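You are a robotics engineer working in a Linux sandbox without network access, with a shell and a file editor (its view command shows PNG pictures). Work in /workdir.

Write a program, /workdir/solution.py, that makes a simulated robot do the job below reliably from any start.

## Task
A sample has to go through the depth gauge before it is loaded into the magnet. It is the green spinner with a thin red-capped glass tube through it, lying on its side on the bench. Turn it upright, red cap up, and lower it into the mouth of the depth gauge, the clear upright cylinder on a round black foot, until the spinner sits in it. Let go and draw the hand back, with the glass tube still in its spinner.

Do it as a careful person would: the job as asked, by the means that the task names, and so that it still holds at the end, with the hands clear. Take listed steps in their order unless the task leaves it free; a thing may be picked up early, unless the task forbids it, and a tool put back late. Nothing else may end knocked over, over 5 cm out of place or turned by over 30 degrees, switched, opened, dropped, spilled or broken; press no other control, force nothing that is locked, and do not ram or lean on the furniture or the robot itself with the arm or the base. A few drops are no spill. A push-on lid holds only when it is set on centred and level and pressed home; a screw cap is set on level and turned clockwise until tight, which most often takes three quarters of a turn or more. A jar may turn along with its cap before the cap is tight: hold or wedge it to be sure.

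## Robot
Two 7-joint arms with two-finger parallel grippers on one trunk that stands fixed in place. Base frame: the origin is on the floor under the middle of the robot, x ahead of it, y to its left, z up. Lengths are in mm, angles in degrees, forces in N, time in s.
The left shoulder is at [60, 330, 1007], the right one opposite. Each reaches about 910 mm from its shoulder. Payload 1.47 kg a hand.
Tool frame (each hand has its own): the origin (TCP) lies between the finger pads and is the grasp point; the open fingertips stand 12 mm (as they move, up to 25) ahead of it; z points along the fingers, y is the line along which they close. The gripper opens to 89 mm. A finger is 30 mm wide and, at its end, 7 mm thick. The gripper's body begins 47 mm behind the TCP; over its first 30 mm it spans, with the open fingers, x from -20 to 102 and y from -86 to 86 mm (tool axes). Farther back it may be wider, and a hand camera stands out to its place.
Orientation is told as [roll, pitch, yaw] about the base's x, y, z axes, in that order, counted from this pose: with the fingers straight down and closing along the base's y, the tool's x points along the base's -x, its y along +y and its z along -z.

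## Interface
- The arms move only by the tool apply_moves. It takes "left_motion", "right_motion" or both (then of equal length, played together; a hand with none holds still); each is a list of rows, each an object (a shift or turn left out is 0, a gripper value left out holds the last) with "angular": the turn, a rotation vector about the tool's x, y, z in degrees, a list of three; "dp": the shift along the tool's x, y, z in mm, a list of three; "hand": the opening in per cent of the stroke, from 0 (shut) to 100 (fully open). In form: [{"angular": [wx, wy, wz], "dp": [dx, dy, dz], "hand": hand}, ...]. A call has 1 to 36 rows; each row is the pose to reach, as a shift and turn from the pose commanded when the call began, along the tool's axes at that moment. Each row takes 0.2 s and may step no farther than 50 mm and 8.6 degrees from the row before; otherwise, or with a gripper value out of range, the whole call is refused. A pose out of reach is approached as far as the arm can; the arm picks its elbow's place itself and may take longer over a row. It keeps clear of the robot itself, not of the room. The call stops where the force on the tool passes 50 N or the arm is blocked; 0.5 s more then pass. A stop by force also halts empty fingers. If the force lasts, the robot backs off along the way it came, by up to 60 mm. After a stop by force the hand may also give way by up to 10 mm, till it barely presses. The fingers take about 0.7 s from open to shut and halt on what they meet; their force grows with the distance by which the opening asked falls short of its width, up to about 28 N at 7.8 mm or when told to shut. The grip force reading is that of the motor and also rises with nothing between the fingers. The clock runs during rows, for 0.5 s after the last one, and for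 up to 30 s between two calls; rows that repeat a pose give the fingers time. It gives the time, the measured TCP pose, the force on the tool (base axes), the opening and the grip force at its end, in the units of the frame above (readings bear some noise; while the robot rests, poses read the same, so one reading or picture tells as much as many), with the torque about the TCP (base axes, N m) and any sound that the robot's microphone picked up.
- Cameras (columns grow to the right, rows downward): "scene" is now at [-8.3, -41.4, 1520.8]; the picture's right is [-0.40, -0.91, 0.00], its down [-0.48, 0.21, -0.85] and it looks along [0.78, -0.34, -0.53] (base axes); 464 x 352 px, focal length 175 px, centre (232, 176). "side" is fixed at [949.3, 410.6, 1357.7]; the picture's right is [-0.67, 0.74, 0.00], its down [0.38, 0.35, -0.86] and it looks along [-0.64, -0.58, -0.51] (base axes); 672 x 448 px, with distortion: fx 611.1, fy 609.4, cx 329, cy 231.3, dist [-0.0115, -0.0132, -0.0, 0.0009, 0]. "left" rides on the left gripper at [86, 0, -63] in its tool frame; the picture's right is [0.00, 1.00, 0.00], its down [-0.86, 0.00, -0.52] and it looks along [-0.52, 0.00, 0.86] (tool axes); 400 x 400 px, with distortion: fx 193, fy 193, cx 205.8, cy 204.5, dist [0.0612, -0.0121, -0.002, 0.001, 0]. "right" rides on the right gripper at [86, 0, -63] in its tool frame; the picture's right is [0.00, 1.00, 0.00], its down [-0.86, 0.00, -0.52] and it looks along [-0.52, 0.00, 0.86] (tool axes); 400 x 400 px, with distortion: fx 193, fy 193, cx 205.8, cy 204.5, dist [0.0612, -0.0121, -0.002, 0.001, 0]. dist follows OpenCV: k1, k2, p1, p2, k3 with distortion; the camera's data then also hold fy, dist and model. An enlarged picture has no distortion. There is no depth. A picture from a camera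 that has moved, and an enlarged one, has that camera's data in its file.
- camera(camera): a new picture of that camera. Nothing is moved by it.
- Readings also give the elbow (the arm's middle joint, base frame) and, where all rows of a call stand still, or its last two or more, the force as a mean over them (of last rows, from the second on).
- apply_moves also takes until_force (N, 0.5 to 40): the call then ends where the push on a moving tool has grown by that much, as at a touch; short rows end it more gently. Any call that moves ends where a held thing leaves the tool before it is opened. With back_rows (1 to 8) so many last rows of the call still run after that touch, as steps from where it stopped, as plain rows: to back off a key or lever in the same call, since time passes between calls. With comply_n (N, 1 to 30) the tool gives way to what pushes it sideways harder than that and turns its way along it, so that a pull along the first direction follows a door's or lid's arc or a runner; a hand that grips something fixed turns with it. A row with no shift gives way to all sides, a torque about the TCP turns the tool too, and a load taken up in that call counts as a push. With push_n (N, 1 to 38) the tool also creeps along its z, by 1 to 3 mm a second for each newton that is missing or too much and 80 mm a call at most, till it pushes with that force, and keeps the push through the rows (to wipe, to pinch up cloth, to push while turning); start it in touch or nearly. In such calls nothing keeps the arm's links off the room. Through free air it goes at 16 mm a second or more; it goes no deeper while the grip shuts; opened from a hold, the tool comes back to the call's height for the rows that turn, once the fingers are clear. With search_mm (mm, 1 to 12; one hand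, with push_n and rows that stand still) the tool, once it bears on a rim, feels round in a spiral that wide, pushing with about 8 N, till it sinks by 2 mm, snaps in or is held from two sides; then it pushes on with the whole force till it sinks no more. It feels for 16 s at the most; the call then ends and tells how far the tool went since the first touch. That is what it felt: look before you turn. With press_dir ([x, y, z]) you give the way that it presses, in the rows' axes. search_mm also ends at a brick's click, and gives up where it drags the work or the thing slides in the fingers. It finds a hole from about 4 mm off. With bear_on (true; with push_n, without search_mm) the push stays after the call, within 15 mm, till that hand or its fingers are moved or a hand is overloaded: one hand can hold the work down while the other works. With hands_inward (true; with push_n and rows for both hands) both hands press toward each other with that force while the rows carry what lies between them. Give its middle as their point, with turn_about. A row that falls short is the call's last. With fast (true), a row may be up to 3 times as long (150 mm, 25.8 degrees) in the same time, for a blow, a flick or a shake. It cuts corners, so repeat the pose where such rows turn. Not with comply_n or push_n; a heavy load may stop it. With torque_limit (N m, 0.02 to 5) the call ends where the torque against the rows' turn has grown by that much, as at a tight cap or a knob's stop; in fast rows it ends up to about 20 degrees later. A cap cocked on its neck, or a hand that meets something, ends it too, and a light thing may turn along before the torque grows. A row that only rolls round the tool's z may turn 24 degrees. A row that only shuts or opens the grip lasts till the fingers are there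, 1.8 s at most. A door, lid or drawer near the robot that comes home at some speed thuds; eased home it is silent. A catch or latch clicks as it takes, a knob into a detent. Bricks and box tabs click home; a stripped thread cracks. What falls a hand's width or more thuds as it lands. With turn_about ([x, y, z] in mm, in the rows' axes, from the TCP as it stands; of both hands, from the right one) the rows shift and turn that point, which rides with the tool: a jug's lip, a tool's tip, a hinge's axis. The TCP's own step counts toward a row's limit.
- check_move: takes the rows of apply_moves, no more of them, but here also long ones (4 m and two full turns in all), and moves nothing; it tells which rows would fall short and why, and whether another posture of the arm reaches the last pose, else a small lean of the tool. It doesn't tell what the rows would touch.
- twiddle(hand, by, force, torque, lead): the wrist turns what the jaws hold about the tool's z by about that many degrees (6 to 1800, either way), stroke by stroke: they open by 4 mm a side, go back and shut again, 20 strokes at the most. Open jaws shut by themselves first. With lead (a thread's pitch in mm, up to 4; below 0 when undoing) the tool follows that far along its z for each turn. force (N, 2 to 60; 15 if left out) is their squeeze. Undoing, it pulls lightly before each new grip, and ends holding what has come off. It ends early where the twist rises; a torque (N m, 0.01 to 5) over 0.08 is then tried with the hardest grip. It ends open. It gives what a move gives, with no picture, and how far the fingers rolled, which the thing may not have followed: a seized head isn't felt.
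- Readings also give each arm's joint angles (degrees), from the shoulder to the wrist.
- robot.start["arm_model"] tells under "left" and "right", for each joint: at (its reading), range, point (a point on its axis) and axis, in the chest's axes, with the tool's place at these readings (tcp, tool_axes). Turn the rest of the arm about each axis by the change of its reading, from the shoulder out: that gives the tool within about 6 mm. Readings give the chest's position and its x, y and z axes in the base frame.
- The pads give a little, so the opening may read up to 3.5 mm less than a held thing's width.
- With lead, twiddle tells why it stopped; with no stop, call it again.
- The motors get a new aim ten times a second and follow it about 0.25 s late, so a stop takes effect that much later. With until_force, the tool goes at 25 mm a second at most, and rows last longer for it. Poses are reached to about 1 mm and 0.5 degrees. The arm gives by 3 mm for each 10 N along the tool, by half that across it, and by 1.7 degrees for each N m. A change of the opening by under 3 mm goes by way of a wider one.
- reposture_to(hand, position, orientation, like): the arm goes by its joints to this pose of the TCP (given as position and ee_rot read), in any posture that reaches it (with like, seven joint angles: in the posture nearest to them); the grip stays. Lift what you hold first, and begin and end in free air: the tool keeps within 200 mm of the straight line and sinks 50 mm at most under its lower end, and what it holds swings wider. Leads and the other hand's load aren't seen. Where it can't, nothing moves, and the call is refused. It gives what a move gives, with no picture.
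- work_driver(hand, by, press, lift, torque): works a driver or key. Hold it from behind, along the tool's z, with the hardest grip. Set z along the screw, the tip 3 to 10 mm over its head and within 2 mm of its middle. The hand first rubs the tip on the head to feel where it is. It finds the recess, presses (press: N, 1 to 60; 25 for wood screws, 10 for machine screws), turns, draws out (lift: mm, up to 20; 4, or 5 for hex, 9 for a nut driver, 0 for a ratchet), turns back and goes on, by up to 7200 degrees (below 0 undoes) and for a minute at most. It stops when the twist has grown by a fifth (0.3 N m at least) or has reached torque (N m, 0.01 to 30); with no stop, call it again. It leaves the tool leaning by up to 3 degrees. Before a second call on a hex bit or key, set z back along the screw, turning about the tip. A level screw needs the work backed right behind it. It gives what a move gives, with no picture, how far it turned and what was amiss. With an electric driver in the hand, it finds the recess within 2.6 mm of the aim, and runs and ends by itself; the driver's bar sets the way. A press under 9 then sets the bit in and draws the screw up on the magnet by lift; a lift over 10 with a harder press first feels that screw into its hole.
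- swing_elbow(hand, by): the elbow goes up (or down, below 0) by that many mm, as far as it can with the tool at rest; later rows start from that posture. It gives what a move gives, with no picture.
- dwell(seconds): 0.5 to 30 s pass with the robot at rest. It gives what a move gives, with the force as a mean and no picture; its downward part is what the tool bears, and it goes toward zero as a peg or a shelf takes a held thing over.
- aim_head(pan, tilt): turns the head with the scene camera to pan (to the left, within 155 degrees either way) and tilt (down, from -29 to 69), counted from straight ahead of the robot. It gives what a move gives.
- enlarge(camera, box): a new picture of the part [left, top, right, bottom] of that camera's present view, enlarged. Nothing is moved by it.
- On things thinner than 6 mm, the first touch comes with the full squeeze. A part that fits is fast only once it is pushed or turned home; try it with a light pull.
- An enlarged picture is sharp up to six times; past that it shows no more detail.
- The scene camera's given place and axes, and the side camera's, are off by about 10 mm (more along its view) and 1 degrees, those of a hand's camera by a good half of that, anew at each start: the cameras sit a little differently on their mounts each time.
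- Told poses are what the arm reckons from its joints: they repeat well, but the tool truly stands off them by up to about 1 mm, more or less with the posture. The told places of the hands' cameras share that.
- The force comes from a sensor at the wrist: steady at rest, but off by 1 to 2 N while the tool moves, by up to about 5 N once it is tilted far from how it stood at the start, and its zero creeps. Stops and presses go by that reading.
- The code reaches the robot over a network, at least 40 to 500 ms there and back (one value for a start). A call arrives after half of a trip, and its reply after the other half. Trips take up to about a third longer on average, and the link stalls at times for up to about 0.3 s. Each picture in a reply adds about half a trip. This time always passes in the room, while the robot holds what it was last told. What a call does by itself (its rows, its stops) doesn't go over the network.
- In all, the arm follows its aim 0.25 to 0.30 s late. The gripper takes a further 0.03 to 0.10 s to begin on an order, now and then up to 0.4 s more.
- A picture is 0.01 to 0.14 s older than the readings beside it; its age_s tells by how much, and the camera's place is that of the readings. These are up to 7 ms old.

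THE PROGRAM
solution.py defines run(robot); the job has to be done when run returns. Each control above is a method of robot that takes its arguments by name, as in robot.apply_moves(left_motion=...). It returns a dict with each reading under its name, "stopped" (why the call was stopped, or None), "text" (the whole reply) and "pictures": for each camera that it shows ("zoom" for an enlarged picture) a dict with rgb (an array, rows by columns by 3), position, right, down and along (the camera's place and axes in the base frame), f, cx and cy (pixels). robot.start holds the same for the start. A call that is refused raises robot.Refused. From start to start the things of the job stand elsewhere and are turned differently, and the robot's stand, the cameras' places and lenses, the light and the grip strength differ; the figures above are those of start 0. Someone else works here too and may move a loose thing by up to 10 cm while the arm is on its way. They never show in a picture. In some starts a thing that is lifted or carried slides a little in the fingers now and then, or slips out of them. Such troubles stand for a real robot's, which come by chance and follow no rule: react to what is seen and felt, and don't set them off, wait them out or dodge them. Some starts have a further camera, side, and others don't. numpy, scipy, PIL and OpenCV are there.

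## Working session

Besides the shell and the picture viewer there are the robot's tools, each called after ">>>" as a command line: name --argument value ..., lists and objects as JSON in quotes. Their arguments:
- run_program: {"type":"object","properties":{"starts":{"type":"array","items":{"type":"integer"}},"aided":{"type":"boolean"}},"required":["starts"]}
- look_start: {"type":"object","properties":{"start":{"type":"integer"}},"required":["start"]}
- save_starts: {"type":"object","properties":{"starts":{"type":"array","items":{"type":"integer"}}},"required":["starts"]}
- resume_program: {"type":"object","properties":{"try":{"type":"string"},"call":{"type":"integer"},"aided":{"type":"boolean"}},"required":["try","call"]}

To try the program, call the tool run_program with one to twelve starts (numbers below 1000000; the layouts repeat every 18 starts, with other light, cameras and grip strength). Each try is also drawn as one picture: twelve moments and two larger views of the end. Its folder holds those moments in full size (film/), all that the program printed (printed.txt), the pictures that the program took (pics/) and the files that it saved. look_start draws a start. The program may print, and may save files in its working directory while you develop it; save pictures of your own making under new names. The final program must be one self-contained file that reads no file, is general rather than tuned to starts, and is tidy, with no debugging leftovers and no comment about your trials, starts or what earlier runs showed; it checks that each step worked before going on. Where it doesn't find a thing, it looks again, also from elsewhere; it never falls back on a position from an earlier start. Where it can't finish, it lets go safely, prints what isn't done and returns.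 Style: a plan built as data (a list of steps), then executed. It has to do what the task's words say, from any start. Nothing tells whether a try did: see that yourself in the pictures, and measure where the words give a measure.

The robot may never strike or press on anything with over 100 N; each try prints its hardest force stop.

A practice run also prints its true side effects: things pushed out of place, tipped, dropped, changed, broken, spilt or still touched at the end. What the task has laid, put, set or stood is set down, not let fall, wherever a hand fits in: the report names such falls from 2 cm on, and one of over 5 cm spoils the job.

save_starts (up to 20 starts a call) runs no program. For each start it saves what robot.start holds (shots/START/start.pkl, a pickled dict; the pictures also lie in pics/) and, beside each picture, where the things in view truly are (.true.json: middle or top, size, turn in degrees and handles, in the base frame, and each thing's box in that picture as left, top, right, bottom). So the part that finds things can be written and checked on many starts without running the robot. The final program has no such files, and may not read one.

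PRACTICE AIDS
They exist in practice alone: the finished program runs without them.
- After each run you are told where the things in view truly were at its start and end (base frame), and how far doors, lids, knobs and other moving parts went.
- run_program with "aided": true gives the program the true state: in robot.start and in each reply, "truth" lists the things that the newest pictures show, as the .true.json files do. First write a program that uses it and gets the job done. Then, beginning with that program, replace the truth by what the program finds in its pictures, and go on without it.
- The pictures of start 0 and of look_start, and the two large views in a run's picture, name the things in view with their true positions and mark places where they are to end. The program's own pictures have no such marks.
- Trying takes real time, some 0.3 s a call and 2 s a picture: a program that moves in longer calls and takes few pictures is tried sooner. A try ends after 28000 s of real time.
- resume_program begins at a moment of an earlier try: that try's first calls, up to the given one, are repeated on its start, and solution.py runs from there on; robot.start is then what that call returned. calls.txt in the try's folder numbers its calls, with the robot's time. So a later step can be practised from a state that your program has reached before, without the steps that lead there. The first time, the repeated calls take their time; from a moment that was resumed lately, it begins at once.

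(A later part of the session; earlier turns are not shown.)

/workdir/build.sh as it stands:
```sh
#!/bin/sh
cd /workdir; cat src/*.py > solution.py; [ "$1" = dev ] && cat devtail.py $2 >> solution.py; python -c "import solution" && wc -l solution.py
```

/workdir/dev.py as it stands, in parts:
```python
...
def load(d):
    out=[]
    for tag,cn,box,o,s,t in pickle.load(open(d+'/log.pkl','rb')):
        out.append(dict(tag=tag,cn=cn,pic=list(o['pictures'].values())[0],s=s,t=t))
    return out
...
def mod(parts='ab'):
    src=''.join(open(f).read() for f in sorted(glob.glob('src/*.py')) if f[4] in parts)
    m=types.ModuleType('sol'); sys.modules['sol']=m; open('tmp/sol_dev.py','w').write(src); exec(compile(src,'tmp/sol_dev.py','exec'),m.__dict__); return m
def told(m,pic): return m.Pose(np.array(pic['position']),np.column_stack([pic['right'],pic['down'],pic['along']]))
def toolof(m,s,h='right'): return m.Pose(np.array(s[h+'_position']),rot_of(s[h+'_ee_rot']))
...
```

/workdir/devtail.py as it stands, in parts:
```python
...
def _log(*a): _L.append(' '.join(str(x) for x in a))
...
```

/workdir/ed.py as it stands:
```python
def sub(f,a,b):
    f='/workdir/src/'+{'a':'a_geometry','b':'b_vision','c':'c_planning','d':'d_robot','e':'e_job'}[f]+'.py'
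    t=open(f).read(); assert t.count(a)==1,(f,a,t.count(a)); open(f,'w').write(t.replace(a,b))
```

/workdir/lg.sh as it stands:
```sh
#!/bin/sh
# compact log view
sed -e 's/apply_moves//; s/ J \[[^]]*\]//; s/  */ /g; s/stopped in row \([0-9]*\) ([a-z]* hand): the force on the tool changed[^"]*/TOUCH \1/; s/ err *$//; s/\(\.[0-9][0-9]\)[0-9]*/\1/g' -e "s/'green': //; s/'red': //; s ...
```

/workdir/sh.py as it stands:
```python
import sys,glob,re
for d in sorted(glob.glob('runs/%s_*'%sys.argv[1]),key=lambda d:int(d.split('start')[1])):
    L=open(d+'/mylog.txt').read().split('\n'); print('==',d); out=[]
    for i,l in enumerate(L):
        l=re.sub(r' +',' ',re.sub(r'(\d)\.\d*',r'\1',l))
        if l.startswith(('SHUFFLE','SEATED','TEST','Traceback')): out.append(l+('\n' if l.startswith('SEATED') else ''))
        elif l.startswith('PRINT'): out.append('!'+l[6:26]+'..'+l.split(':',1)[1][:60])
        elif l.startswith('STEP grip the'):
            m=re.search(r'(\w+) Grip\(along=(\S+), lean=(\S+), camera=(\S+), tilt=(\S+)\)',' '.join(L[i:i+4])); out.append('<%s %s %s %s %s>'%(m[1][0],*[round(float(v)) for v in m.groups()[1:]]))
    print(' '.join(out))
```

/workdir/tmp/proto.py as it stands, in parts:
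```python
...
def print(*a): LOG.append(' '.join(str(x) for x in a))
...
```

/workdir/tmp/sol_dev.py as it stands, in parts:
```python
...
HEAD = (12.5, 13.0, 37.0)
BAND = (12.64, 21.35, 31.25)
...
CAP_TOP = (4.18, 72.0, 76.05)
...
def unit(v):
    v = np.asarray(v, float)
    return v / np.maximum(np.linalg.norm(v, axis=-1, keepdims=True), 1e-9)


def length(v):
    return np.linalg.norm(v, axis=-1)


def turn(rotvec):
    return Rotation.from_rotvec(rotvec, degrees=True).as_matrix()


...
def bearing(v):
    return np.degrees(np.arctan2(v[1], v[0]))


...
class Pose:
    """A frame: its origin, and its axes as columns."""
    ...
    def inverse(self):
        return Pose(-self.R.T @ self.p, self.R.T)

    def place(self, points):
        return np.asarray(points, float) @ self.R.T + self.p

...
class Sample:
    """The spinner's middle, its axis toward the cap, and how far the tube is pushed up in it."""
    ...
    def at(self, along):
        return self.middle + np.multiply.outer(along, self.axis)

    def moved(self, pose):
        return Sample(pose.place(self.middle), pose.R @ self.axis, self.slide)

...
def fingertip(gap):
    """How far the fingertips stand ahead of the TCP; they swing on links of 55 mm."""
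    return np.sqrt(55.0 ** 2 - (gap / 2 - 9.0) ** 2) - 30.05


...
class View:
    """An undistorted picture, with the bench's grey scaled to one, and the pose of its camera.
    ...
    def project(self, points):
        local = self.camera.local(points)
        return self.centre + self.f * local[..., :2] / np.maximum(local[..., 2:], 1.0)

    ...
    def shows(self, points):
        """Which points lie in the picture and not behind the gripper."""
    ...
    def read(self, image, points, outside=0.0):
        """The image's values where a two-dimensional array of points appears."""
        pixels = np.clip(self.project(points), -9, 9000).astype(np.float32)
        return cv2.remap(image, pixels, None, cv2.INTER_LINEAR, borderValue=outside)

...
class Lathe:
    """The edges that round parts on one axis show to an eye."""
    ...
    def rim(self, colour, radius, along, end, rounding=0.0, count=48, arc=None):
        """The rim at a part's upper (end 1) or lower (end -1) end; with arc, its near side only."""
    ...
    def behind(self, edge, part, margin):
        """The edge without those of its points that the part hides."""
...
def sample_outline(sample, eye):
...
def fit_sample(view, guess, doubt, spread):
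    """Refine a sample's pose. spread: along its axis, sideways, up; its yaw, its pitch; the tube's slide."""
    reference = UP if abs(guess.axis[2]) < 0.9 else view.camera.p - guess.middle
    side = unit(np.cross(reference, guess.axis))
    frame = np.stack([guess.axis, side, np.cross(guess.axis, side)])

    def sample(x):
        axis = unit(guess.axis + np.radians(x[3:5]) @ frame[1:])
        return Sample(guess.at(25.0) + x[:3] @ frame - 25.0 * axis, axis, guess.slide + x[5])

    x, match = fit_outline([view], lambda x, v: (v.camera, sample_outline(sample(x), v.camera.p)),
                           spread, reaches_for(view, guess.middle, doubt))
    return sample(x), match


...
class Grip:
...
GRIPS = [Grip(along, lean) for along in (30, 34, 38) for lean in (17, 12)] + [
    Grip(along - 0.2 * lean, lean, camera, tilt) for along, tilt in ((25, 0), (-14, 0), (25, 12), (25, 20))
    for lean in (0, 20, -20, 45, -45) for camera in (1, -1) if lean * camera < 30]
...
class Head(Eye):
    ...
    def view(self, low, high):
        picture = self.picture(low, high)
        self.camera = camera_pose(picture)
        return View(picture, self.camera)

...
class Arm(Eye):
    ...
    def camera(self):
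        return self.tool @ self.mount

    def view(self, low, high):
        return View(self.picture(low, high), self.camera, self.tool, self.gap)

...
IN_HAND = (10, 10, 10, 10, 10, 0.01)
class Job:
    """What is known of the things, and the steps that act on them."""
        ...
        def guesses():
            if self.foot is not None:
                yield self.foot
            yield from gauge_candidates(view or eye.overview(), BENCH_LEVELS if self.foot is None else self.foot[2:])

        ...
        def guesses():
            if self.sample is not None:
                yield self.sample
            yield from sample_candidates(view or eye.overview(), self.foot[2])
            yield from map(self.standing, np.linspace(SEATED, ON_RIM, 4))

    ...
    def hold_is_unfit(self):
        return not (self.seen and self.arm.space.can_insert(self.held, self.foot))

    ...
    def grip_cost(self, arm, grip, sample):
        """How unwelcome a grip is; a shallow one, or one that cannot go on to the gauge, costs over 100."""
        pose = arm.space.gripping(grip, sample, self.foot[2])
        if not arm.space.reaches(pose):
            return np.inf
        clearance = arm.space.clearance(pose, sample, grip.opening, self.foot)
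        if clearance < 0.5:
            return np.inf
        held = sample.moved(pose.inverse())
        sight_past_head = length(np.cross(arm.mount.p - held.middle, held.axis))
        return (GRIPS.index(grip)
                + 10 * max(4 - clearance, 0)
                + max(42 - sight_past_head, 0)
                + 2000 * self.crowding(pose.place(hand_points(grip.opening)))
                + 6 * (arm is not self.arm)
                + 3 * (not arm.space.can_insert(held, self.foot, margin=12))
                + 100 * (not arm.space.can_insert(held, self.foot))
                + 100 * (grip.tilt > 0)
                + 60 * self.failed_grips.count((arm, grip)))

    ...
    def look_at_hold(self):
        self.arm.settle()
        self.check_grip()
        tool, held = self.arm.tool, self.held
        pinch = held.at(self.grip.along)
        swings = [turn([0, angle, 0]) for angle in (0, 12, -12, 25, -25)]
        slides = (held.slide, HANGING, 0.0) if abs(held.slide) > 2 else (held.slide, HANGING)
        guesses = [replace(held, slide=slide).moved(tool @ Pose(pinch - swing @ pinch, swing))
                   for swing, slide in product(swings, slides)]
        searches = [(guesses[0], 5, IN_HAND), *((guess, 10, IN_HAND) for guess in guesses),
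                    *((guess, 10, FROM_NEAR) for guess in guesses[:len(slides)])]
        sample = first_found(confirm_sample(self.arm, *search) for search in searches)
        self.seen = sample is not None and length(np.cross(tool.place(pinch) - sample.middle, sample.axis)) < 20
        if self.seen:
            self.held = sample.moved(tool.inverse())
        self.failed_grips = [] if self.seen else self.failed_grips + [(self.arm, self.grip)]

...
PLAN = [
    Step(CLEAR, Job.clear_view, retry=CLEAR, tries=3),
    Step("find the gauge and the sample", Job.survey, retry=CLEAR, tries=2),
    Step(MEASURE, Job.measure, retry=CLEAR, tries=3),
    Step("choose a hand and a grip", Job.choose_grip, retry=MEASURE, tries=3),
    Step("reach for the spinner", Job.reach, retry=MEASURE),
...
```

>>> run_program --starts '[1,2,4,6,7,15]' --aided true

```text
start 1: the program ran to its end; ended at 152 s after 114 calls; force stops 0; side effects: none; picture: runs/029_start1/film.png
truly, at the start (base frame, mm): loaded spinner middle [643.0, 15.0, 811.0], turned -11.0 degrees; depth gauge top [830.0, 99.0, 881.0], turned -90.0 degrees; tube cap middle [650.0, -56.0, 817.0], turned -11.0 degrees; mounted red-capped tube middle [641.0, 30.0, 810.0], turned -11.0 degrees
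truly, at the end (base frame, mm): loaded spinner middle [831.0, 99.0, 918.0], turned 43.0 degrees; depth gauge top [830.0, 99.0, 881.0], turned -90.0 degrees

start 2: the program ran to its end; ended at 230 s after 161 calls; force stops 0; side effects: none; picture: runs/029_start2/film.png
truly, at the start (base frame, mm): loaded spinner middle [693.0, 15.0, 811.0], turned -11.0 degrees; depth gauge top [880.0, -5.0, 881.0], turned -90.0 degrees
truly, at the end (base frame, mm): loaded spinner middle [880.0, -6.0, 918.0], turned 36.0 degrees; depth gauge top [880.0, -5.0, 881.0], turned -90.0 degrees

start 4: the program ran to its end; ended at 159 s after 121 calls; force stops 0; side effects: none; picture: runs/029_start4/film.png
truly, at the start (base frame, mm): loaded spinner middle [693.0, 15.0, 811.0], turned -11.0 degrees; depth gauge top [828.0, 40.0, 881.0], turned -90.0 degrees
truly, at the end (base frame, mm): loaded spinner middle [827.0, 40.0, 918.0], turned 40.0 degrees; depth gauge top [828.0, 40.0, 881.0], turned -90.0 degrees

start 6: the program ran to its end; ended at 178 s after 141 calls; force stops 0; side effects: none; picture: runs/029_start6/film.png
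truly, at the start (base frame, mm): loaded spinner middle [693.0, 65.0, 811.0], turned -11.0 degrees; depth gauge top [812.0, 90.0, 881.0], turned -90.0 degrees
truly, at the end (base frame, mm): loaded spinner middle [812.0, 90.0, 918.0], turned 135.0 degrees; depth gauge top [812.0, 90.0, 881.0], turned -90.0 degrees

start 7: the program ran to its end; ended at 179 s after 105 calls; force stops 0; side effects: none; picture: runs/029_start7/film.png
truly, at the start (base frame, mm): loaded spinner middle [693.0, 15.0, 811.0], turned -11.0 degrees; depth gauge top [748.0, 40.0, 881.0], turned -90.0 degrees
truly, at the end (base frame, mm): loaded spinner middle [748.0, 40.0, 918.0], turned 43.0 degrees; depth gauge top [748.0, 40.0, 881.0], turned -90.0 degrees; tube cap middle [723.0, 530.0, 982.0], turned -90.0 degrees; tube cap middle [723.0, 562.0, 982.0], turned -90.0 degrees

start 15: the program ran to its end; ended at 106 s after 79 calls; force stops 0; side effects: none; picture: runs/029_start15/film.png
truly, at the start (base frame, mm): loaded spinner middle [693.0, 15.0, 811.0], turned -11.0 degrees; depth gauge top [793.0, 40.0, 881.0], turned -90.0 degrees
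truly, at the end (base frame, mm): loaded spinner middle [793.0, 40.0, 918.0], turned 41.0 degrees; depth gauge top [793.0, 40.0, 881.0], turned -90.0 degrees
```

```bash
cd /workdir && python sh.py 029 | cut -c1-520
```

```text
== runs/029_start1
TEST measure s [ 4 58 ] TEST measure g [ -2 -15] TEST reach s [46 36] !Could not reach for .. the sample is not seen where it was. TEST reach g [27 0] !Could not reach for .. the gauge has moved. <r 30 12 1 0> TEST turn the g [-17 -7] !Could not turn the s.. the gauge has moved. !Done: the spinner si.. the spinner sits upright in the depth gauge with its tube, 
== runs/029_start2
TEST measure s [-4 29] TEST measure g [34 26] TEST reach s [ 10 -15] !Could not reach for .. the sample is not seen where it was. TEST reach g [-15 68] !Could not reach for .. the gauge has moved. <r 30 12 1 0> TEST turn the g [ -5 -65] !Could not turn the s.. the gauge has moved. !Done: the spinner si.. the spinner sits upright in the depth gauge with its tube, 
== runs/029_start4
TEST measure g [23 67] TEST reach s [-52 28] !Could not reach for .. the sample is not seen where it was. TEST reach g [27 2] !Could not reach for .. the gauge has moved. <r 30 12 1 0> TEST turn the g [ 32 -17] !Could not turn the s.. the gauge has moved. !Done: the spinner si.. the spinner sits upright in the depth gauge with its tube, 
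== runs/029_start6
TEST measure s [-36 51] TEST measure g [37 -2] TEST reach s [-56 15] !Could not reach for .. the sample is not seen where it was. TEST reach g [-0 57] !Could not reach for .. the gauge has moved. <r 38 17 1 0> !Could not see how th.. the sample has slipped out of the fingers. <r 30 17 1 0> TEST turn the g [ 52 -19 ] !Could not turn the s.. the gauge has moved. !Done: the spinner si.. the spinner sits upright in the depth gauge with its tube, 
== runs/029_start7
TEST measure s [ 23 -88] TEST measure g [-38 -91 ] TEST reach s [-25 7] !Could not reach for .. the sample is not seen where it was. TEST reach g [60 -1] !Could not reach for .. the gauge has moved. <r 30 12 1 0> TEST turn the g [ 7 -39] !Could not turn the s.. the gauge has moved. !Done: the spinner si.. the spinner sits upright in the depth gauge with its tube, 
== runs/029_start15
TEST measure s [-96 -12] TEST measure g [66 -0 ] TEST reach g [10 49] !Could not reach for .. the gauge has moved. <r 30 17 1 0> !Done: the spinner si.. the spinner sits upright in the depth gauge with its tube, 
```

```bash
cd /workdir && ./build.sh && awk 'length>120' solution.py; cp solution.py tmp/final_b.py; md5sum solution.py
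```

```text
1389 solution.py
a02b9e2578c3d9ff7552b3659232a9a0  solution.py
```

>>> run_program --starts '[18000,18001,18002,18003,18004,18005,18006,18007,18008,18009,18010,18011]'

```text
start 18000: the program ran to its end; ended at 84 s after 64 calls; force stops 0; side effects: none; picture: runs/030_start18000/film.png
truly, at the start (base frame, mm): loaded spinner middle [637.0, -36.0, 811.0], turned -1.0 degrees; depth gauge top [681.0, -10.0, 881.0], turned -90.0 degrees; bare spinner middle [636.0, 155.0, 843.0], turned -30.0 degrees; bare spinner middle [636.0, 200.0, 843.0], turned -49.0 degrees; tube cap middle [621.0, 416.0, 982.0], turned -90.0 degrees; bare spinner middle [636.0, 245.0, 843.0], turned -71.0 degrees; spinner block middle [636.0, 200.0, 828.0], turned -90.0 degrees; bare spinner middle [636.0, 290.0, 843.0], turned -90.0 degrees
truly, at the end (base frame, mm): loaded spinner middle [681.0, -9.0, 918.0], turned 74.0 degrees; depth gauge top [681.0, -10.0, 881.0], turned -90.0 degrees; tube cap middle [621.0, 416.0, 982.0], turned -90.0 degrees; tube cap middle [621.0, 448.0, 982.0], turned -90.0 degrees; tube cap middle [621.0, 480.0, 982.0], turned -90.0 degrees; tube cap middle [621.0, 512.0, 982.0], turned -90.0 degrees; empty blue-capped tube middle [621.0, 416.0, 895.0], turned -90.0 degrees; tube cap middle [621.0, 544.0, 982.0], turned -90.0 degrees; empty white-capped tube middle [621.0, 448.0, 895.0], turned -90.0 degrees; filled yellow-capped tube middle [621.0, 480.0, 895.0], turned -90.0 degrees; tube cap middle [621.0, 576.0, 982.0], turned -90.0 degrees; filled green-capped tube middle [621.0, 512.0, 895.0], turned -90.0 degrees; bare spinner middle [636.0, 290.0, 843.0], turned -90.0 degrees; bare spinner middle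 [636.0, 245.0, 843.0], turned -71.0 degrees; filled blue-capped tube middle [621.0, 544.0, 895.0], turned -90.0 degrees; bare spinner middle [636.0, 200.0, 843.0], turned -49.0 degrees
Done: the spinner sits upright in the depth gauge with its tube, and the hands are clear.

start 18001: the program ran to its end; ended at 163 s after 153 calls; force stops 0; side effects: none; picture: runs/030_start18001/film.png
truly, at the start (base frame, mm): loaded spinner middle [643.0, 15.0, 811.0], turned -11.0 degrees; depth gauge top [830.0, 99.0, 881.0], turned -90.0 degrees
truly, at the end (base frame, mm): loaded spinner middle [830.0, 99.0, 918.0], turned 0.0 degrees; depth gauge top [830.0, 99.0, 881.0], turned -90.0 degrees
Could not lead the tube into the gauge's mouth: the sample has slid too far in the fingers.
Done: the spinner sits upright in the depth gauge with its tube, and the hands are clear.

start 18002: the program ran to its end; ended at 84 s after 60 calls; force stops 0; side effects: none; picture: runs/030_start18002/film.png
truly, at the start (base frame, mm): loaded spinner middle [693.0, 15.0, 811.0], turned -11.0 degrees; depth gauge top [880.0, -5.0, 881.0], turned -90.0 degrees; mounted red-capped tube middle [691.0, 30.0, 810.0], turned -11.0 degrees
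truly, at the end (base frame, mm): loaded spinner middle [880.0, -5.0, 918.0], turned 36.0 degrees; depth gauge top [880.0, -5.0, 881.0], turned -90.0 degrees
Done: the spinner sits upright in the depth gauge with its tube, and the hands are clear.

start 18003: the program ran to its end; ended at 172 s after 103 calls; force stops 0; side effects: none; picture: runs/030_start18003/film.png
truly, at the start (base frame, mm): loaded spinner middle [643.0, 65.0, 811.0], turned -11.0 degrees; depth gauge top [736.0, 90.0, 881.0], turned -90.0 degrees; mounted red-capped tube middle [641.0, 80.0, 810.0], turned -11.0 degrees; bare spinner middle [726.0, 255.0, 843.0], turned -30.0 degrees; bare spinner middle [726.0, 300.0, 843.0], turned -49.0 degrees; depth gauge middle [736.0, 90.0, 865.0], turned -90.0 degrees; tube cap middle [650.0, -6.0, 817.0], turned -11.0 degrees; bare spinner middle [726.0, 345.0, 843.0], turned -71.0 degrees; spinner block middle [726.0, 300.0, 828.0], turned -90.0 degrees; bare spinner middle [726.0, 390.0, 843.0], turned -90.0 degrees
truly, at the end (base frame, mm): loaded spinner middle [736.0, 91.0, 918.0], turned 21.0 degrees; depth gauge top [736.0, 90.0, 881.0], turned -90.0 degrees; tube cap middle [711.0, 516.0, 982.0], turned -90.0 degrees; tube cap middle [711.0, 548.0, 982.0], turned -90.0 degrees
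Could not turn the sample upright over the gauge: the right hand was stopped (stopped in row 7 (right hand): the held thing left the tool; the commanded pose is now the measured one).
Done: the spinner sits upright in the depth gauge with its tube, and the hands are clear.

start 18004: the program ran to its end; ended at 79 s after 57 calls; force stops 0; side effects: none; picture: runs/030_start18004/film.png
truly, at the start (base frame, mm): loaded spinner middle [693.0, 15.0, 811.0], turned -11.0 degrees; depth gauge top [828.0, 40.0, 881.0], turned -90.0 degrees
truly, at the end (base frame, mm): loaded spinner middle [828.0, 40.0, 918.0], turned 42.0 degrees; depth gauge top [828.0, 40.0, 881.0], turned -90.0 degrees
Done: the spinner sits upright in the depth gauge with its tube, and the hands are clear.

start 18005: the program ran to its end; ended at 84 s after 60 calls; force stops 0; side effects: none; picture: runs/030_start18005/film.png
truly, at the start (base frame, mm): loaded spinner middle [693.0, 65.0, 811.0], turned -11.0 degrees; depth gauge top [880.0, 48.0, 881.0], turned -90.0 degrees
truly, at the end (base frame, mm): loaded spinner middle [881.0, 48.0, 918.0], turned 40.0 degrees; depth gauge top [880.0, 48.0, 881.0], turned -90.0 degrees
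Done: the spinner sits upright in the depth gauge with its tube, and the hands are clear.

start 18006: the program ran to its end; ended at 88 s after 60 calls; force stops 0; side effects: none; picture: runs/030_start18006/film.png
truly, at the start (base frame, mm): loaded spinner middle [693.0, 65.0, 811.0], turned -11.0 degrees; depth gauge top [812.0, 90.0, 881.0], turned -90.0 degrees
truly, at the end (base frame, mm): loaded spinner middle [812.0, 90.0, 918.0], turned 44.0 degrees; depth gauge top [812.0, 90.0, 881.0], turned -90.0 degrees
Done: the spinner sits upright in the depth gauge with its tube, and the hands are clear.

start 18007: the program ran to its end; ended at 207 s after 124 calls; force stops 0; side effects: none; picture: runs/030_start18007/film.png
truly, at the start (base frame, mm): loaded spinner middle [693.0, 15.0, 811.0], turned -11.0 degrees; depth gauge top [748.0, 40.0, 881.0], turned -90.0 degrees; tube cap middle [723.0, 466.0, 982.0], turned -90.0 degrees; bare spinner middle [738.0, 205.0, 843.0], turned -30.0 degrees; bare spinner middle [738.0, 250.0, 843.0], turned -49.0 degrees; bare spinner middle [738.0, 295.0, 843.0], turned -71.0 degrees; spinner block middle [738.0, 250.0, 828.0], turned -90.0 degrees; bare spinner middle [738.0, 340.0, 843.0], turned -90.0 degrees; tube cap middle [723.0, 498.0, 982.0], turned -90.0 degrees; empty blue-capped tube middle [723.0, 466.0, 895.0], turned -90.0 degrees; tube cap middle [700.0, -56.0, 817.0], turned -10.0 degrees
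truly, at the end (base frame, mm): loaded spinner middle [748.0, 40.0, 918.0], turned 136.0 degrees; depth gauge top [748.0, 40.0, 881.0], turned -90.0 degrees; tube cap middle [723.0, 466.0, 982.0], turned -90.0 degrees; tube cap middle [723.0, 498.0, 982.0], turned -90.0 degrees; tube cap middle [723.0, 530.0, 982.0], turned -90.0 degrees; tube cap middle [723.0, 562.0, 982.0], turned -90.0 degrees; empty blue-capped tube middle [723.0, 466.0, 895.0], turned -90.0 degrees
Could not turn the sample upright over the gauge: the right hand was stopped (stopped in row 8 (right hand): the held thing left the tool; the commanded pose is now the measured one).
Could not see how the sample sits in the fingers: the sample has slipped out of the fingers.
Done: the spinner sits upright in the depth gauge with its tube, and the hands are clear.

start 18008: the program ran to its end; ended at 82 s after 62 calls; force stops 0; side effects: none; picture: runs/030_start18008/film.png
truly, at the start (base frame, mm): loaded spinner middle [643.0, -35.0, 811.0], turned -11.0 degrees; depth gauge top [747.0, -10.0, 881.0], turned -90.0 degrees; tube cap middle [650.0, -106.0, 817.0], turned -11.0 degrees; mounted red-capped tube middle [641.0, -20.0, 810.0], turned -11.0 degrees
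truly, at the end (base frame, mm): loaded spinner middle [746.0, -10.0, 918.0], turned 39.0 degrees; depth gauge top [747.0, -10.0, 881.0], turned -90.0 degrees; tube cap middle [722.0, 448.0, 982.0], turned -90.0 degrees; tube cap middle [722.0, 480.0, 982.0], turned -90.0 degrees; tube cap middle [722.0, 512.0, 982.0], turned -90.0 degrees; empty blue-capped tube middle [722.0, 416.0, 895.0], turned -90.0 degrees; empty white-capped tube middle [722.0, 448.0, 895.0], turned -90.0 degrees
Done: the spinner sits upright in the depth gauge with its tube, and the hands are clear.

start 18009: the program ran to its end; ended at 88 s after 71 calls; force stops 0; side effects: none; picture: runs/030_start18009/film.png
truly, at the start (base frame, mm): loaded spinner middle [593.0, -35.0, 811.0], turned -11.0 degrees; depth gauge top [667.0, -10.0, 881.0], turned -90.0 degrees; bare spinner middle [657.0, 155.0, 843.0], turned -30.0 degrees; bare spinner middle [657.0, 200.0, 843.0], turned -49.0 degrees; tube cap middle [642.0, 448.0, 982.0], turned -90.0 degrees; bare spinner middle [657.0, 245.0, 843.0], turned -71.0 degrees
truly, at the end (base frame, mm): loaded spinner middle [668.0, -10.0, 918.0], turned 44.0 degrees; depth gauge top [667.0, -10.0, 881.0], turned -90.0 degrees; tube cap middle [642.0, 448.0, 982.0], turned -90.0 degrees; tube cap middle [642.0, 480.0, 982.0], turned -90.0 degrees; tube cap middle [642.0, 512.0, 982.0], turned -90.0 degrees; tube cap middle [642.0, 544.0, 982.0], turned -90.0 degrees; empty white-capped tube middle [642.0, 448.0, 895.0], turned -90.0 degrees; filled yellow-capped tube middle [642.0, 480.0, 895.0], turned -90.0 degrees; tube cap middle [642.0, 576.0, 982.0], turned -90.0 degrees; filled green-capped tube middle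 [642.0, 512.0, 895.0], turned -90.0 degrees; bare spinner middle [657.0, 290.0, 843.0], turned -90.0 degrees; bare spinner middle [657.0, 245.0, 843.0], turned -71.0 degrees; filled blue-capped tube middle [642.0, 544.0, 895.0], turned -90.0 degrees; bare spinner middle [657.0, 200.0, 843.0], turned -49.0 degrees; tube rack middle [642.0, 480.0, 835.0], turned -90.0 degrees; filled red-capped tube middle [642.0, 576.0, 895.0], turned -90.0 degrees
Done: the spinner sits upright in the depth gauge with its tube, and the hands are clear.

start 18010: the program ran to its end; ended at 94 s after 69 calls; force stops 0; side effects: none; picture: runs/030_start18010/film.png
truly, at the start (base frame, mm): loaded spinner middle [587.0, 64.0, 811.0], turned -1.0 degrees; depth gauge top [632.0, 90.0, 881.0], turned -90.0 degrees; mounted red-capped tube middle [586.0, 80.0, 810.0], turned -1.0 degrees; depth gauge middle [632.0, 90.0, 865.0], turned -90.0 degrees; bare spinner middle [587.0, 255.0, 843.0], turned -30.0 degrees; bare spinner middle [587.0, 300.0, 843.0], turned -49.0 degrees; tube cap middle [572.0, 516.0, 982.0], turned -90.0 degrees; bare spinner middle [587.0, 345.0, 843.0], turned -71.0 degrees; spinner block middle [587.0, 300.0, 828.0], turned -90.0 degrees; bare spinner middle [587.0, 390.0, 843.0], turned -90.0 degrees
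truly, at the end (base frame, mm): loaded spinner middle [632.0, 90.0, 918.0], turned 82.0 degrees; depth gauge top [632.0, 90.0, 881.0], turned -90.0 degrees; tube cap middle [572.0, 516.0, 982.0], turned -90.0 degrees; tube cap middle [572.0, 548.0, 982.0], turned -90.0 degrees; tube cap middle [572.0, 580.0, 982.0], turned -90.0 degrees; bare spinner middle [587.0, 345.0, 843.0], turned -71.0 degrees; bare spinner middle [587.0, 300.0, 843.0], turned -49.0 degrees; bare spinner middle [587.0, 390.0, 843.0], turned -90.0 degrees; empty blue-capped tube middle [572.0, 516.0, 895.0], turned -90.0 degrees; bare spinner middle [587.0, 255.0, 843.0], turned -30.0 degrees; tube cap middle [632.0, 90.0, 989.0], turned 82.0 degrees; spinner block middle [587.0, 300.0, 828.0], turned -90.0 degrees; empty white-capped tube middle [572.0, 548.0, 895.0], turned -90.0 degrees; filled yellow-capped tube middle [572.0, 580.0, 895.0], turned -90.0 degrees; filled green-capped tube middle [572.0, 612.0, 895.0], turned -90.0 degrees; mounted red-capped tube middle [632.0, 90.0, 902.0], turned 82.0 degrees
Done: the spinner sits upright in the depth gauge with its tube, and the hands are clear.

start 18011: the program ran to its end; ended at 322 s after 231 calls; force stops 0; side effects: none; picture: runs/030_start18011/film.png
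truly, at the start (base frame, mm): loaded spinner middle [693.0, 15.0, 811.0], turned -11.0 degrees; depth gauge top [880.0, 86.0, 881.0], turned -90.0 degrees
truly, at the end (base frame, mm): loaded spinner middle [880.0, 86.0, 918.0], turned -62.0 degrees; depth gauge top [880.0, 86.0, 881.0], turned -90.0 degrees
Could not see how the sample sits in the fingers: the sample has slipped out of the fingers.
Could not see how the sample sits in the fingers: the sample has slipped out of the fingers.
Done: the spinner sits upright in the depth gauge with its tube, and the hands are clear.
```

```bash
cd /workdir && python - <<'E'
import re,glob,cv2,numpy as np
L=open('runs/030_start18001/calls.txt').read().split('\n')
print(L[30][:150])
print(' '.join(re.sub(r'\s+',' ',l)[:0]+('e' if 'enlarge' in l else 'd' if 'dwell' in l else 'M') for l in L))
F=sorted(glob.glob('runs/030_start18001/pics/*.png')); print(len(F),[f.split('/')[-1] for f in F[18:22]])
ims=[]
for f in F[18:58]:
    im=cv2.resize(cv2.imread(f),(128,128),interpolation=cv2.INTER_AREA); cv2.putText(im,f.split('/')[-1][:3],(2,12),0,.4,(0,0,255),1); ims.append(im)
cv2.imwrite('tmp/m3.png',np.vstack([np.hstack(ims[i:i+10]) for i in range(0,40,10)]))
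E
```

```text
31 36.1 s apply_moves
M M M d e e e M d e e e e e e e e M d e e e M d e M M d e M M M M M d e M d e d e e e e e e e e e e e e e e e e e e e e e e e e e d d e e e e e e e e e e e e e e e e e e e e e e e e e M d M M M M M d M d M d e e e e e e M d e e e M d e M M d e M M M M M d e M d e d e e M d e e M d e e M d e M M M e e M d M
94 ['028_zoom.png', '034_zoom.png', '042_zoom.png', '046_zoom.png']
```

View /workdir/tmp/m3.png

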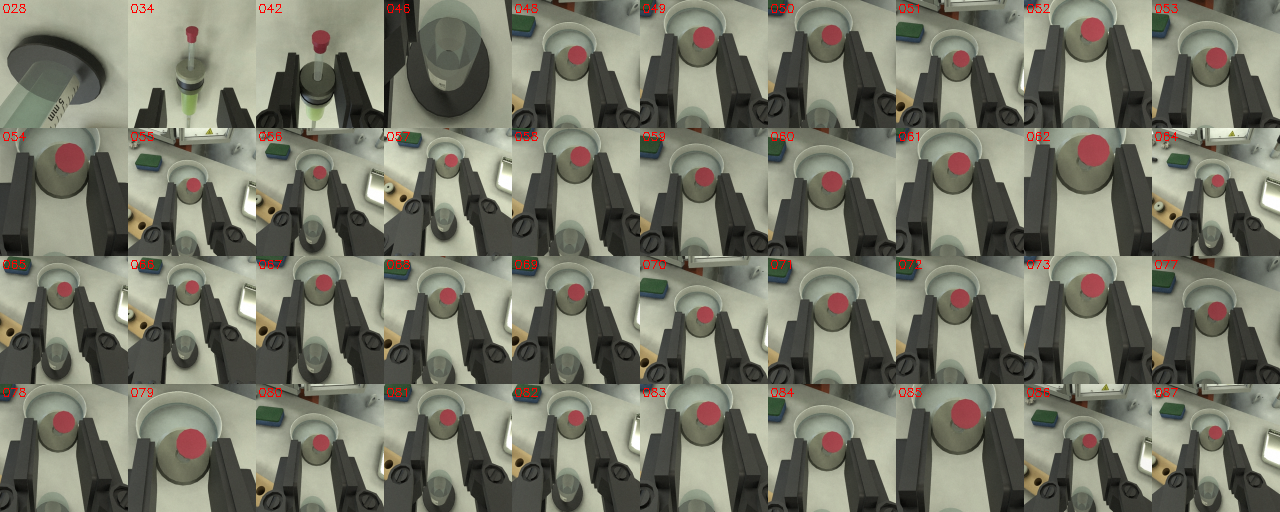

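```bash
cd /workdir && python - <<'E'
from ed import sub
sub('b','''    return [body.behind(edge, HEAD, 0.7) for edge in small] + band
''','''    *crown, seen = tube.behind(body.rim("clear", HEAD[0], HEAD[2], 1, 1.5), CAP_TOP, 0.7)
    end_on = length(body.offset) < 2.5 * HEAD[0]
    return [body.behind(edge, HEAD, 0.7) for edge in small] + band + [(*crown, seen & end_on)]
''')
E
./build.sh dev
```

```text
1467 solution.py
```

>>> run_program --starts '[18001]' --aided true

```text
start 18001: the program ran to its end; ended at 127 s after 100 calls; force stops 0; side effects: none; picture: runs/031_start18001/film.png
truly, at the start (base frame, mm): loaded spinner middle [643.0, 15.0, 811.0], turned -11.0 degrees; depth gauge top [830.0, 99.0, 881.0], turned -90.0 degrees
truly, at the end (base frame, mm): loaded spinner middle [830.0, 100.0, 918.0], turned 92.0 degrees; depth gauge top [830.0, 99.0, 881.0], turned -90.0 degrees
Could not turn the sample upright over the gauge: the right hand was stopped (stopped in row 16 (right hand): the held thing left the tool; the commanded pose is now the measured one).
Done: the spinner sits upright in the depth gauge with its tube, and the hands are clear.
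```

```bash
cd /workdir && ./lg.sh 031_start18001 | awk '/STEP lift/{c++} c==1' | cut -c1-190 | head -40
```

```text
STEP lift the sample
 39.5 right 4 [ -6.15 -0. -29.36] -> [646.5, -21.9, 858.9] F [-0.3, -0.4, -0.3] gap 24.3 [] [643. 15. 841.]
STEP see how the sample sits in the fingers
 40.6 dwell right 0 {'seconds': 0.5} -> [646.4, -21.9, 858.5] F [-0.2, -0.5, -0.1] gap 24.3 [] [643. 15. 841.]
 S#17 [642.87 13.89 840.59] -> [642.91 14.54 841.07] [ 0.09 -0.99 0.08] -0.2 {1.0, 1.0, 0.73} err [-0.09 -0.46 0.07] held [-32.19 -0.06 24.66] 16.8
STEP turn the sample upright over the gauge
 44.4 right 29 [-141.55 -182.09 -206.03] -> [629.4, -25.7, 1016.4] F [0.2, -0.3, 0.0] gap 14.9 ['heard: thud, thud', 'stopped in row 16 (right hand): the held thing left the tool; the comman
PRINT Could not turn the sample upright over the gauge: the right hand was stopped (stopped in row 16 (right hand): the held thing left the tool; the commanded pose is now the measured one).
 46.5 dwell right 0 {'seconds': 1.5} -> [628.7, -25.2, 1017.9] F [-0.1, -0.1, -0.2] gap 14.9 [] [ 661. -148. 812.]
 47.7 right 2 [0. 0. 0.] 38.20 -> [628.7, -25.2, 1017.9] F [0.2, 0.1, 0.0] gap 34.0 [] [ 661. -148. 812.]
 50.3 right 6 {uf6} [ -0. 0. -50.] -> [623.0, -21.4, 1067.3] F [0.0, -0.4, -0.4] gap 34.0 [] [ 661. -148. 812.]
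STEP measure the gauge and the sample from close by
 52.5 right 8 [-26.33 -59.04 -41.02] -> [628.6, 45.5, 1104.5] F [0.3, -0.8, -0.2] gap 34.0 [] [ 661. -148. 812.]
 53.6 dwell right 0 {'seconds': 0.5} -> [628.8, 45.1, 1104.0] F [0.0, -0.4, 0.1] gap 34.0 [] [ 661. -148. 812.]
 55.0 right 2 [0. 0. 0.] 100.0 -> [628.8, 45.1, 1104.0] F [0.0, -0.4, 0.2] gap 88.3 [] [ 661. -148. 812.]
 G#19 [830.34 99.24 800.45] -> [830.69 99.71 799.65] 0.83 err [ 0.69 0.71 -0.35]
 S#20 [604.53 -9.65 811.85] -> [604.53 -9.65 811.85] [ 0.84 -0.54 0.08] 0.0 {0.0, 0.0, 0.0} err [-56.47 138.35 -0.15]
 S#21 [ 661.81 -149.45 811.05] -> [ 661.85 -147.67 811.92] [-0.63 0.77 0.08] -0.1 {0.87, 1.0, 1.0} err [ 0.85 0.33 -0.08]
 C#22
 58.6 right 11 [-58.34 77.06 69.48] -> [620.6, -31.3, 1014.2] F [-0.4, -0.3, 0.1] gap 88.3 [] [ 661. -148. 812.]
 59.7 dwell right 0 {'seconds': 0.5} -> [620.5, -31.2, 1014.1] F [0.1, -0.5, 0.0] gap 88.3 [] [ 661. -148. 812.]
 G#24 [830.69 99.71 799.65] -> [829.7 98.43 801.41] 0.96 err [-0.3 -0.57 1.41]
 S#25 [ 661.86 -148.12 811.05] -> [ 662.04 -148.98 810.27] [-0.63 0.77 0.06] 0.4 {0.85, 0.98, 1.0} err [ 1.04 -0.98 -1.73]
 C#26
STEP choose a hand and a grip
 costs right {0: 0, 1: 1, 2: 2, 3: 3, 4: 4, 5: 5, 6: 109, 7: 110, 8: 8, 9: 112, 10: 113, 11: 114, 12: 115, 14: 117, 15: 118, 16: 119, 17: 120, 18: 121, 19: 122, 20: 123, 22: 225, 23: 226, 24
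 costs left {0: 6, 1: 7, 2: 8, 3: 9, 4: 10, 5: 11, 8: 14, 9: 118, 12: 121, 20: 129, 24: 130, 25: 234, 28: 237, 32: 138, 33: 242, 36: 245} [(191.3, 0.0), (191.8, 0.0), (191.3, 0.0)]
STEP reach for the spinner
 67.1 right 30 [57.87 9.86 68.2 ] -> [632.4, -112.7, 976.0] F [0.2, -0.3, -0.2] gap 88.3 [] [ 661. -148. 812.]
 68.2 dwell right 0 {'seconds': 0.5} -> [632.7, -112.8, 976.3] F [0.2, -0.2, 0.0] gap 88.3 [] [ 661. -148. 812.]
 G#28 [1022. -222. 800.53] -> [1005.16 -206.08 800.52] 0.08 err [ 175.16 -305.08 0.52]
 G#29 [ 684. -492. 800.53] -> [ 692.47 -509.89 800.55] 0.14 err [-137.53 -608.89 0.55]
 G#30 [ 802. -542. 800.53] -> [ 810.01 -548.99 800.56] 0.09 err [ -19.99 -647.99 0.56]
 70.3 right 2 [0. 0. 0.] 38.20 -> [632.6, -112.8, 976.4] F [0.2, -0.2, 0.0] gap 34.3 [] [ 661. -148. 812.]
 74.8 right 10 {uf4} [21.43 0. 96.35] -> [632.6, -112.6, 877.3] F [0.1, -0.1, 0.0] gap 34.3 [] [ 661. -148. 812.]
 75.9 dwell right 0 {'seconds': 0.5} -> [632.7, -112.5, 877.7] F [0.1, -0.1, 0.0] gap 34.3 [] [ 661. -148. 812.]
 S#31 [ 661.9 -148.56 811.93] -> [ 660.74 -147.58 811.64] [-0.63 0.77 0.09] -0.2 {0.98, 1.0, 0.98} err [-0.26 0.42 -0.36]
 78.6 right 6 {uf4} [ 0.4 -0.13 45.96] -> [639.2, -120.4, 832.7] F [0.1, -0.2, 0.0] gap 34.3 [] [ 661. -148. 812.]
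 80.8 right 10 {uf3} [ 2.23 0. 10.77] -> [638.9, -120.5, 827.3] F [0.1, 0.0, 0.4] gap 34.3 ["TOUCH 8"] [ 661. -148. 812.]
 81.7 right 1 [-0.32 -0. -1.57] -> [638.7, -120.6, 829.2] F [0.2, -0.6, -0.2] gap 34.3 [] [ 661. -148. 812.]
```

```bash
cd /workdir && cat runs/030_start18001/pics/048_zoom.json | head -c 500; cat > t9.py <<'E'
import json,re,pickle,cv2,numpy as np,glob,sys
from dev import mod,toolof,told
m=mod('abcde')
T=open('runs/031_start18001/mylog.txt').read(); L=pickle.load(open('runs/031_start18001/log.pkl','rb'))
k=re.search(r'M#(\d+) \[(.*?)\] \[(.*?)\]',T); e=L[int(k[1])]; tm=toolof(m,e['s'],'right').inverse()@told(m,e['pic'])
mount=m.Pose(np.array(k[2].split(),float)+[86,0,-63],m.turn(np.array(k[3].split(),float))@tm.R)
held=m.Sample(np.array([-32.19,-.06,24.66]),np.array([np.cos(np.radians(16.8)),0,-np.sin(np.radians(16.8))])); ims=[]
p=json.load(open('runs/030_start18001/pics/048_zoom.json')); p['rgb']=cv2.imread('runs/030_start18001/pics/048_zoom.png')[...,::-1]
tool=told(m,p)@tm.inverse()
for a in (0,12,-12,25,-25,40):
    sw=m.turn([0,a,0]); pinch=held.at(30); s=held.moved(tool@m.Pose(pinch-sw@pinch,sw)); v=m.View(p,tool@mount,tool,24.3)
    for it in range(3):
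        s,ma=m.fit_sample(v,s,10,m.IN_HAND); h=s.moved(tool.inverse())
        print(a,h.middle,h.at(37),round(m.bearing([h.axis[0],-h.axis[2]]),1),{k:round(x,2) for k,x in ma.items()})
        if np.mean(list(ma.values()))<.17: break
    im=p['rgb'][...,::-1].copy()
    for c,P,N,seen in m.sample_outline(s,v.camera.p):
        for u in v.project(P[seen&v.shows(P)]): cv2.circle(im,tuple(np.round(u).astype(int).tolist()),1,(0,255,255),-1)
    ims.append(im[90:290,120:320])
cv2.imwrite('tmp/m3.png',np.hstack(ims))
E
python t9.py
```

```text
{"position": [785.4, 74.5, 1189.8], "right": [0.4869, -0.8734, 0.0026], "down": [-0.647, -0.3627, -0.6707], "along": [0.5867, 0.3249, -0.7417], "f": 508.1, "cx": 164.3, "cy": 100.8, "age_s": 0.036}0 [-40.22  -8.81  15.83] [-4.51 -4.08  7.38] 13.3 {'red': 0.52, 'dark': 0.07}
0 [-57.01  -4.95  16.87] [-20.22  -1.03  17.38] -0.8 {'red': 0.69, 'dark': 0.0}
0 [-53.78  -9.47   5.  ] [-17.93  -3.33  11.78] -10.7 {'red': 0.62, 'dark': 0.0}
12 [-34.92   6.96  44.24] [-3.99  4.03 24.16] 33.0 {'green': 0.0, 'red': 0.64, 'dark': 0.0}
12 [-26.7   -0.15  52.47] [ 0.95  0.48 27.89] 41.6 {'red': 0.49, 'dark': 0.38, 'clear': 0.73}
12 [-26.7   -0.15  52.48] [ 0.94  0.48 27.9 ] 41.7 {'red': 0.49, 'dark': 0.41, 'clear': 0.73}
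-12 [-33.34  -0.23  18.58] [ 3.53 -0.24 15.49] 4.8 {'green': 0.0, 'red': 0.0, 'dark': 0.04}
25 [-39.9  -1.2  48. ] [-11.81  -0.05  23.95] 40.6 {'red': 0.0, 'clear': 0.27}
-25 [-23.5   -0.69   1.7 ] [13.02  0.65  7.49] -9.0 {'red': 0.08, 'dark': 0.04}
40 [-14.94  -1.12  43.08] [ 1.77  0.99 10.13] 63.1 {'green': 0.35, 'red': 0.0, 'dark': 0.08}
```

View /workdir/tmp/m3.png

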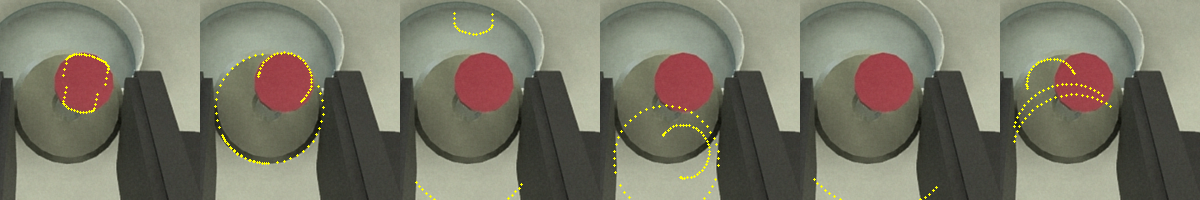

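```bash
cd /workdir && python - <<'E'
from ed import sub
sub('b','''    *crown, seen = tube.behind(body.rim("clear", HEAD[0], HEAD[2], 1, 1.5), CAP_TOP, 0.7)
    end_on = length(body.offset) < 2.5 * HEAD[0]
    return [body.behind(edge, HEAD, 0.7) for edge in small] + band + [(*crown, seen & end_on)]
''','''    return [body.behind(edge, HEAD, 0.7) for edge in small] + band


def end_outline(sample, eye):
    """The sample seen from over its cap, where the head hides the band and the stem."""
    body = Lathe(eye, sample.middle, sample.axis)
    tube = Lathe(eye, sample.at(sample.slide), sample.axis)
    head = [body.rim("clear", HEAD[0], HEAD[2], 1, 1.5), body.rim("clear", BAND[0], BAND[1], -1)]
    cap = [tube.rim("red", CAP_TOP[0], CAP_TOP[2], 1), tube.rim("red", CAP_TOP[0], CAP_TOP[1], -1)]
    return [tube.behind(edge, CAP_TOP, 0.7) for edge in head] + cap
''')
sub('b','''    frame = np.stack([guess.axis, side, np.cross(guess.axis, side)])
''','''    frame = np.stack([guess.axis, side, np.cross(guess.axis, side)])
    outline = end_outline if guess.off_axis(view.camera.p) < 22 else sample_outline
''')
sub('b','(v.camera, sample_outline(sample(x), v.camera.p))','(v.camera, outline(sample(x), v.camera.p))')
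sub('a','''    def moved(self, pose):
''','''    def off_axis(self, point):
        return length(np.cross(point - self.middle, self.axis))

    def moved(self, pose):
''')
sub('e','''        sight_past_head = length(np.cross(arm.mount.p - held.middle, held.axis))
''','''        sight_past_head = held.off_axis(arm.mount.p)
''')
sub('e','''        searches = [(guesses[0], 5, IN_HAND), *((guess, 10, IN_HAND) for guess in guesses),
''','''        tips = np.array([0, 0, fingertip(self.arm.gap)])
        to_camera = unit(self.arm.mount.p - tips)
        end_on = Sample(tips - HEAD[2] * to_camera, to_camera).moved(tool)
        searches = [(guesses[0], 5, IN_HAND), *((guess, 10, IN_HAND) for guess in (*guesses, end_on)),
''')
sub('e','length(np.cross(tool.place(pinch) - sample.middle, sample.axis)) < 20','sample.off_axis(tool.place(pinch)) < 20')
s=open('t9.py').read()
s=s[:s.index("p=json.load")]+'''
for f in sorted(glob.glob('runs/030_start18001/pics/0[4-6]*.json')):
    if not 48<=int(f[-13:-10])<=60: continue
    p=json.load(open(f)); p['rgb']=cv2.imread(f[:-4]+'png')[...,::-1]; tool=told(m,p)@tm.inverse()
    tips=np.array([0,0,m.fingertip(24.3)]); u=m.unit(mount.p-tips); s=m.Sample(tips-37*u,u).moved(tool); v=m.View(p,tool@mount,tool,24.3); o=[]
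    for it in range(2):
        s,ma=m.fit_sample(v,s,10,m.IN_HAND); h=s.moved(tool.inverse()); o+=[h.at(37).round(1),round(m.bearing([h.axis[0],-h.axis[2]]),1),round(h.off_axis(mount.p)),[round(x,2) for x in ma.values()]]
    print(*o)
'''
open('t9.py','w').write(s)
E
python t9.py
cat > tmp/swung.py <<'E'


_st=dict(n=0); LEANS=[28,34,40,46]
_cg,_cl=Job.choose_grip,Job.close
def _choose(job):
    _cg(job)
    if _st['n']<len(LEANS): job.grip=Grip(32,LEANS[_st['n']])
def _close(job):
    _cl(job)
    if _st['n']<len(LEANS):
        _log('TEST true',job.held.middle,LEANS[_st['n']]); _st['n']+=1; job.grip=GRIPS[0]
        job.held=Sample(np.array([-32,0,24.7]),np.array([.956,0,-.292])); _st['unfit']=True
def _unfit(job): return _st.pop('unfit',False) or job.hold_is_unfit()
PLAN[:]=[replace(s,action={_cg:_choose,_cl:_close}.get(s.action,s.action),only_if=_unfit if s.only_if else None) for s in PLAN]
E
./build.sh dev tmp/swung.py
```

```text
[-0.6  0.6 29.2] 42.0 15 [0.59, 0.52] [ 4.9 -0.2 24.1] 43.1 12 [0.84, 0.94]
[-7.8  1.3 35.7] 40.8 18 [0.54, 0.23] [ 5.  -0.2 24.1] 43.1 12 [0.84, 0.92]
[-10.6   1.5  38.3] 40.2 18 [0.54, 0.25] [ 5.1 -0.2 24. ] 43.2 12 [0.84, 0.92]
[ 5.  -0.2 24.1] 43.2 12 [0.81, 0.98] [ 5.  -0.2 24.1] 43.2 12 [0.81, 0.98]
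[-9.9  2.6 38. ] 37.5 25 [0.26, 0.0] [ 5.1 -1.  22.4] 41.7 14 [1.0, 0.06]
[-23.8   1.2  58.4] 46.4 15 [0.25, 0.19] [ 5.1 -0.2 24. ] 43.2 12 [0.86, 0.9]
[-32.7   2.8  57.7] 41.2 15 [0.4, 0.06] [ 5.1 -0.2 24. ] 43.2 12 [0.83, 0.79]
[ 4.6 -0.1 24.4] 43.0 12 [0.68, 1.0] [ 4.7 -0.2 24.4] 43.1 12 [0.7, 1.0]
[ 4.6 -0.2 24.4] 43.0 12 [0.62, 1.0] [ 4.6 -0.2 24.4] 43.0 12 [0.65, 1.0]
[ 4.6 -0.1 24.5] 43.0 12 [0.73, 1.0] [ 4.6 -0.2 24.5] 43.0 12 [0.73, 1.0]
[-18.4   1.8  44.4] 48.1 6 [0.54, 0.0] [ 5.  -0.2 24.1] 43.1 12 [0.84, 0.94]
[-7.3  1.5 35.4] 41.0 16 [0.51, 0.25] [ 5.  -0.2 24.1] 43.2 12 [0.84, 0.94]
[-21.2   2.9  52.8] 43.3 14 [0.37, 0.19] [ 4.9 -0.2 24.2] 43.1 12 [0.84, 0.92]
1495 solution.py
```

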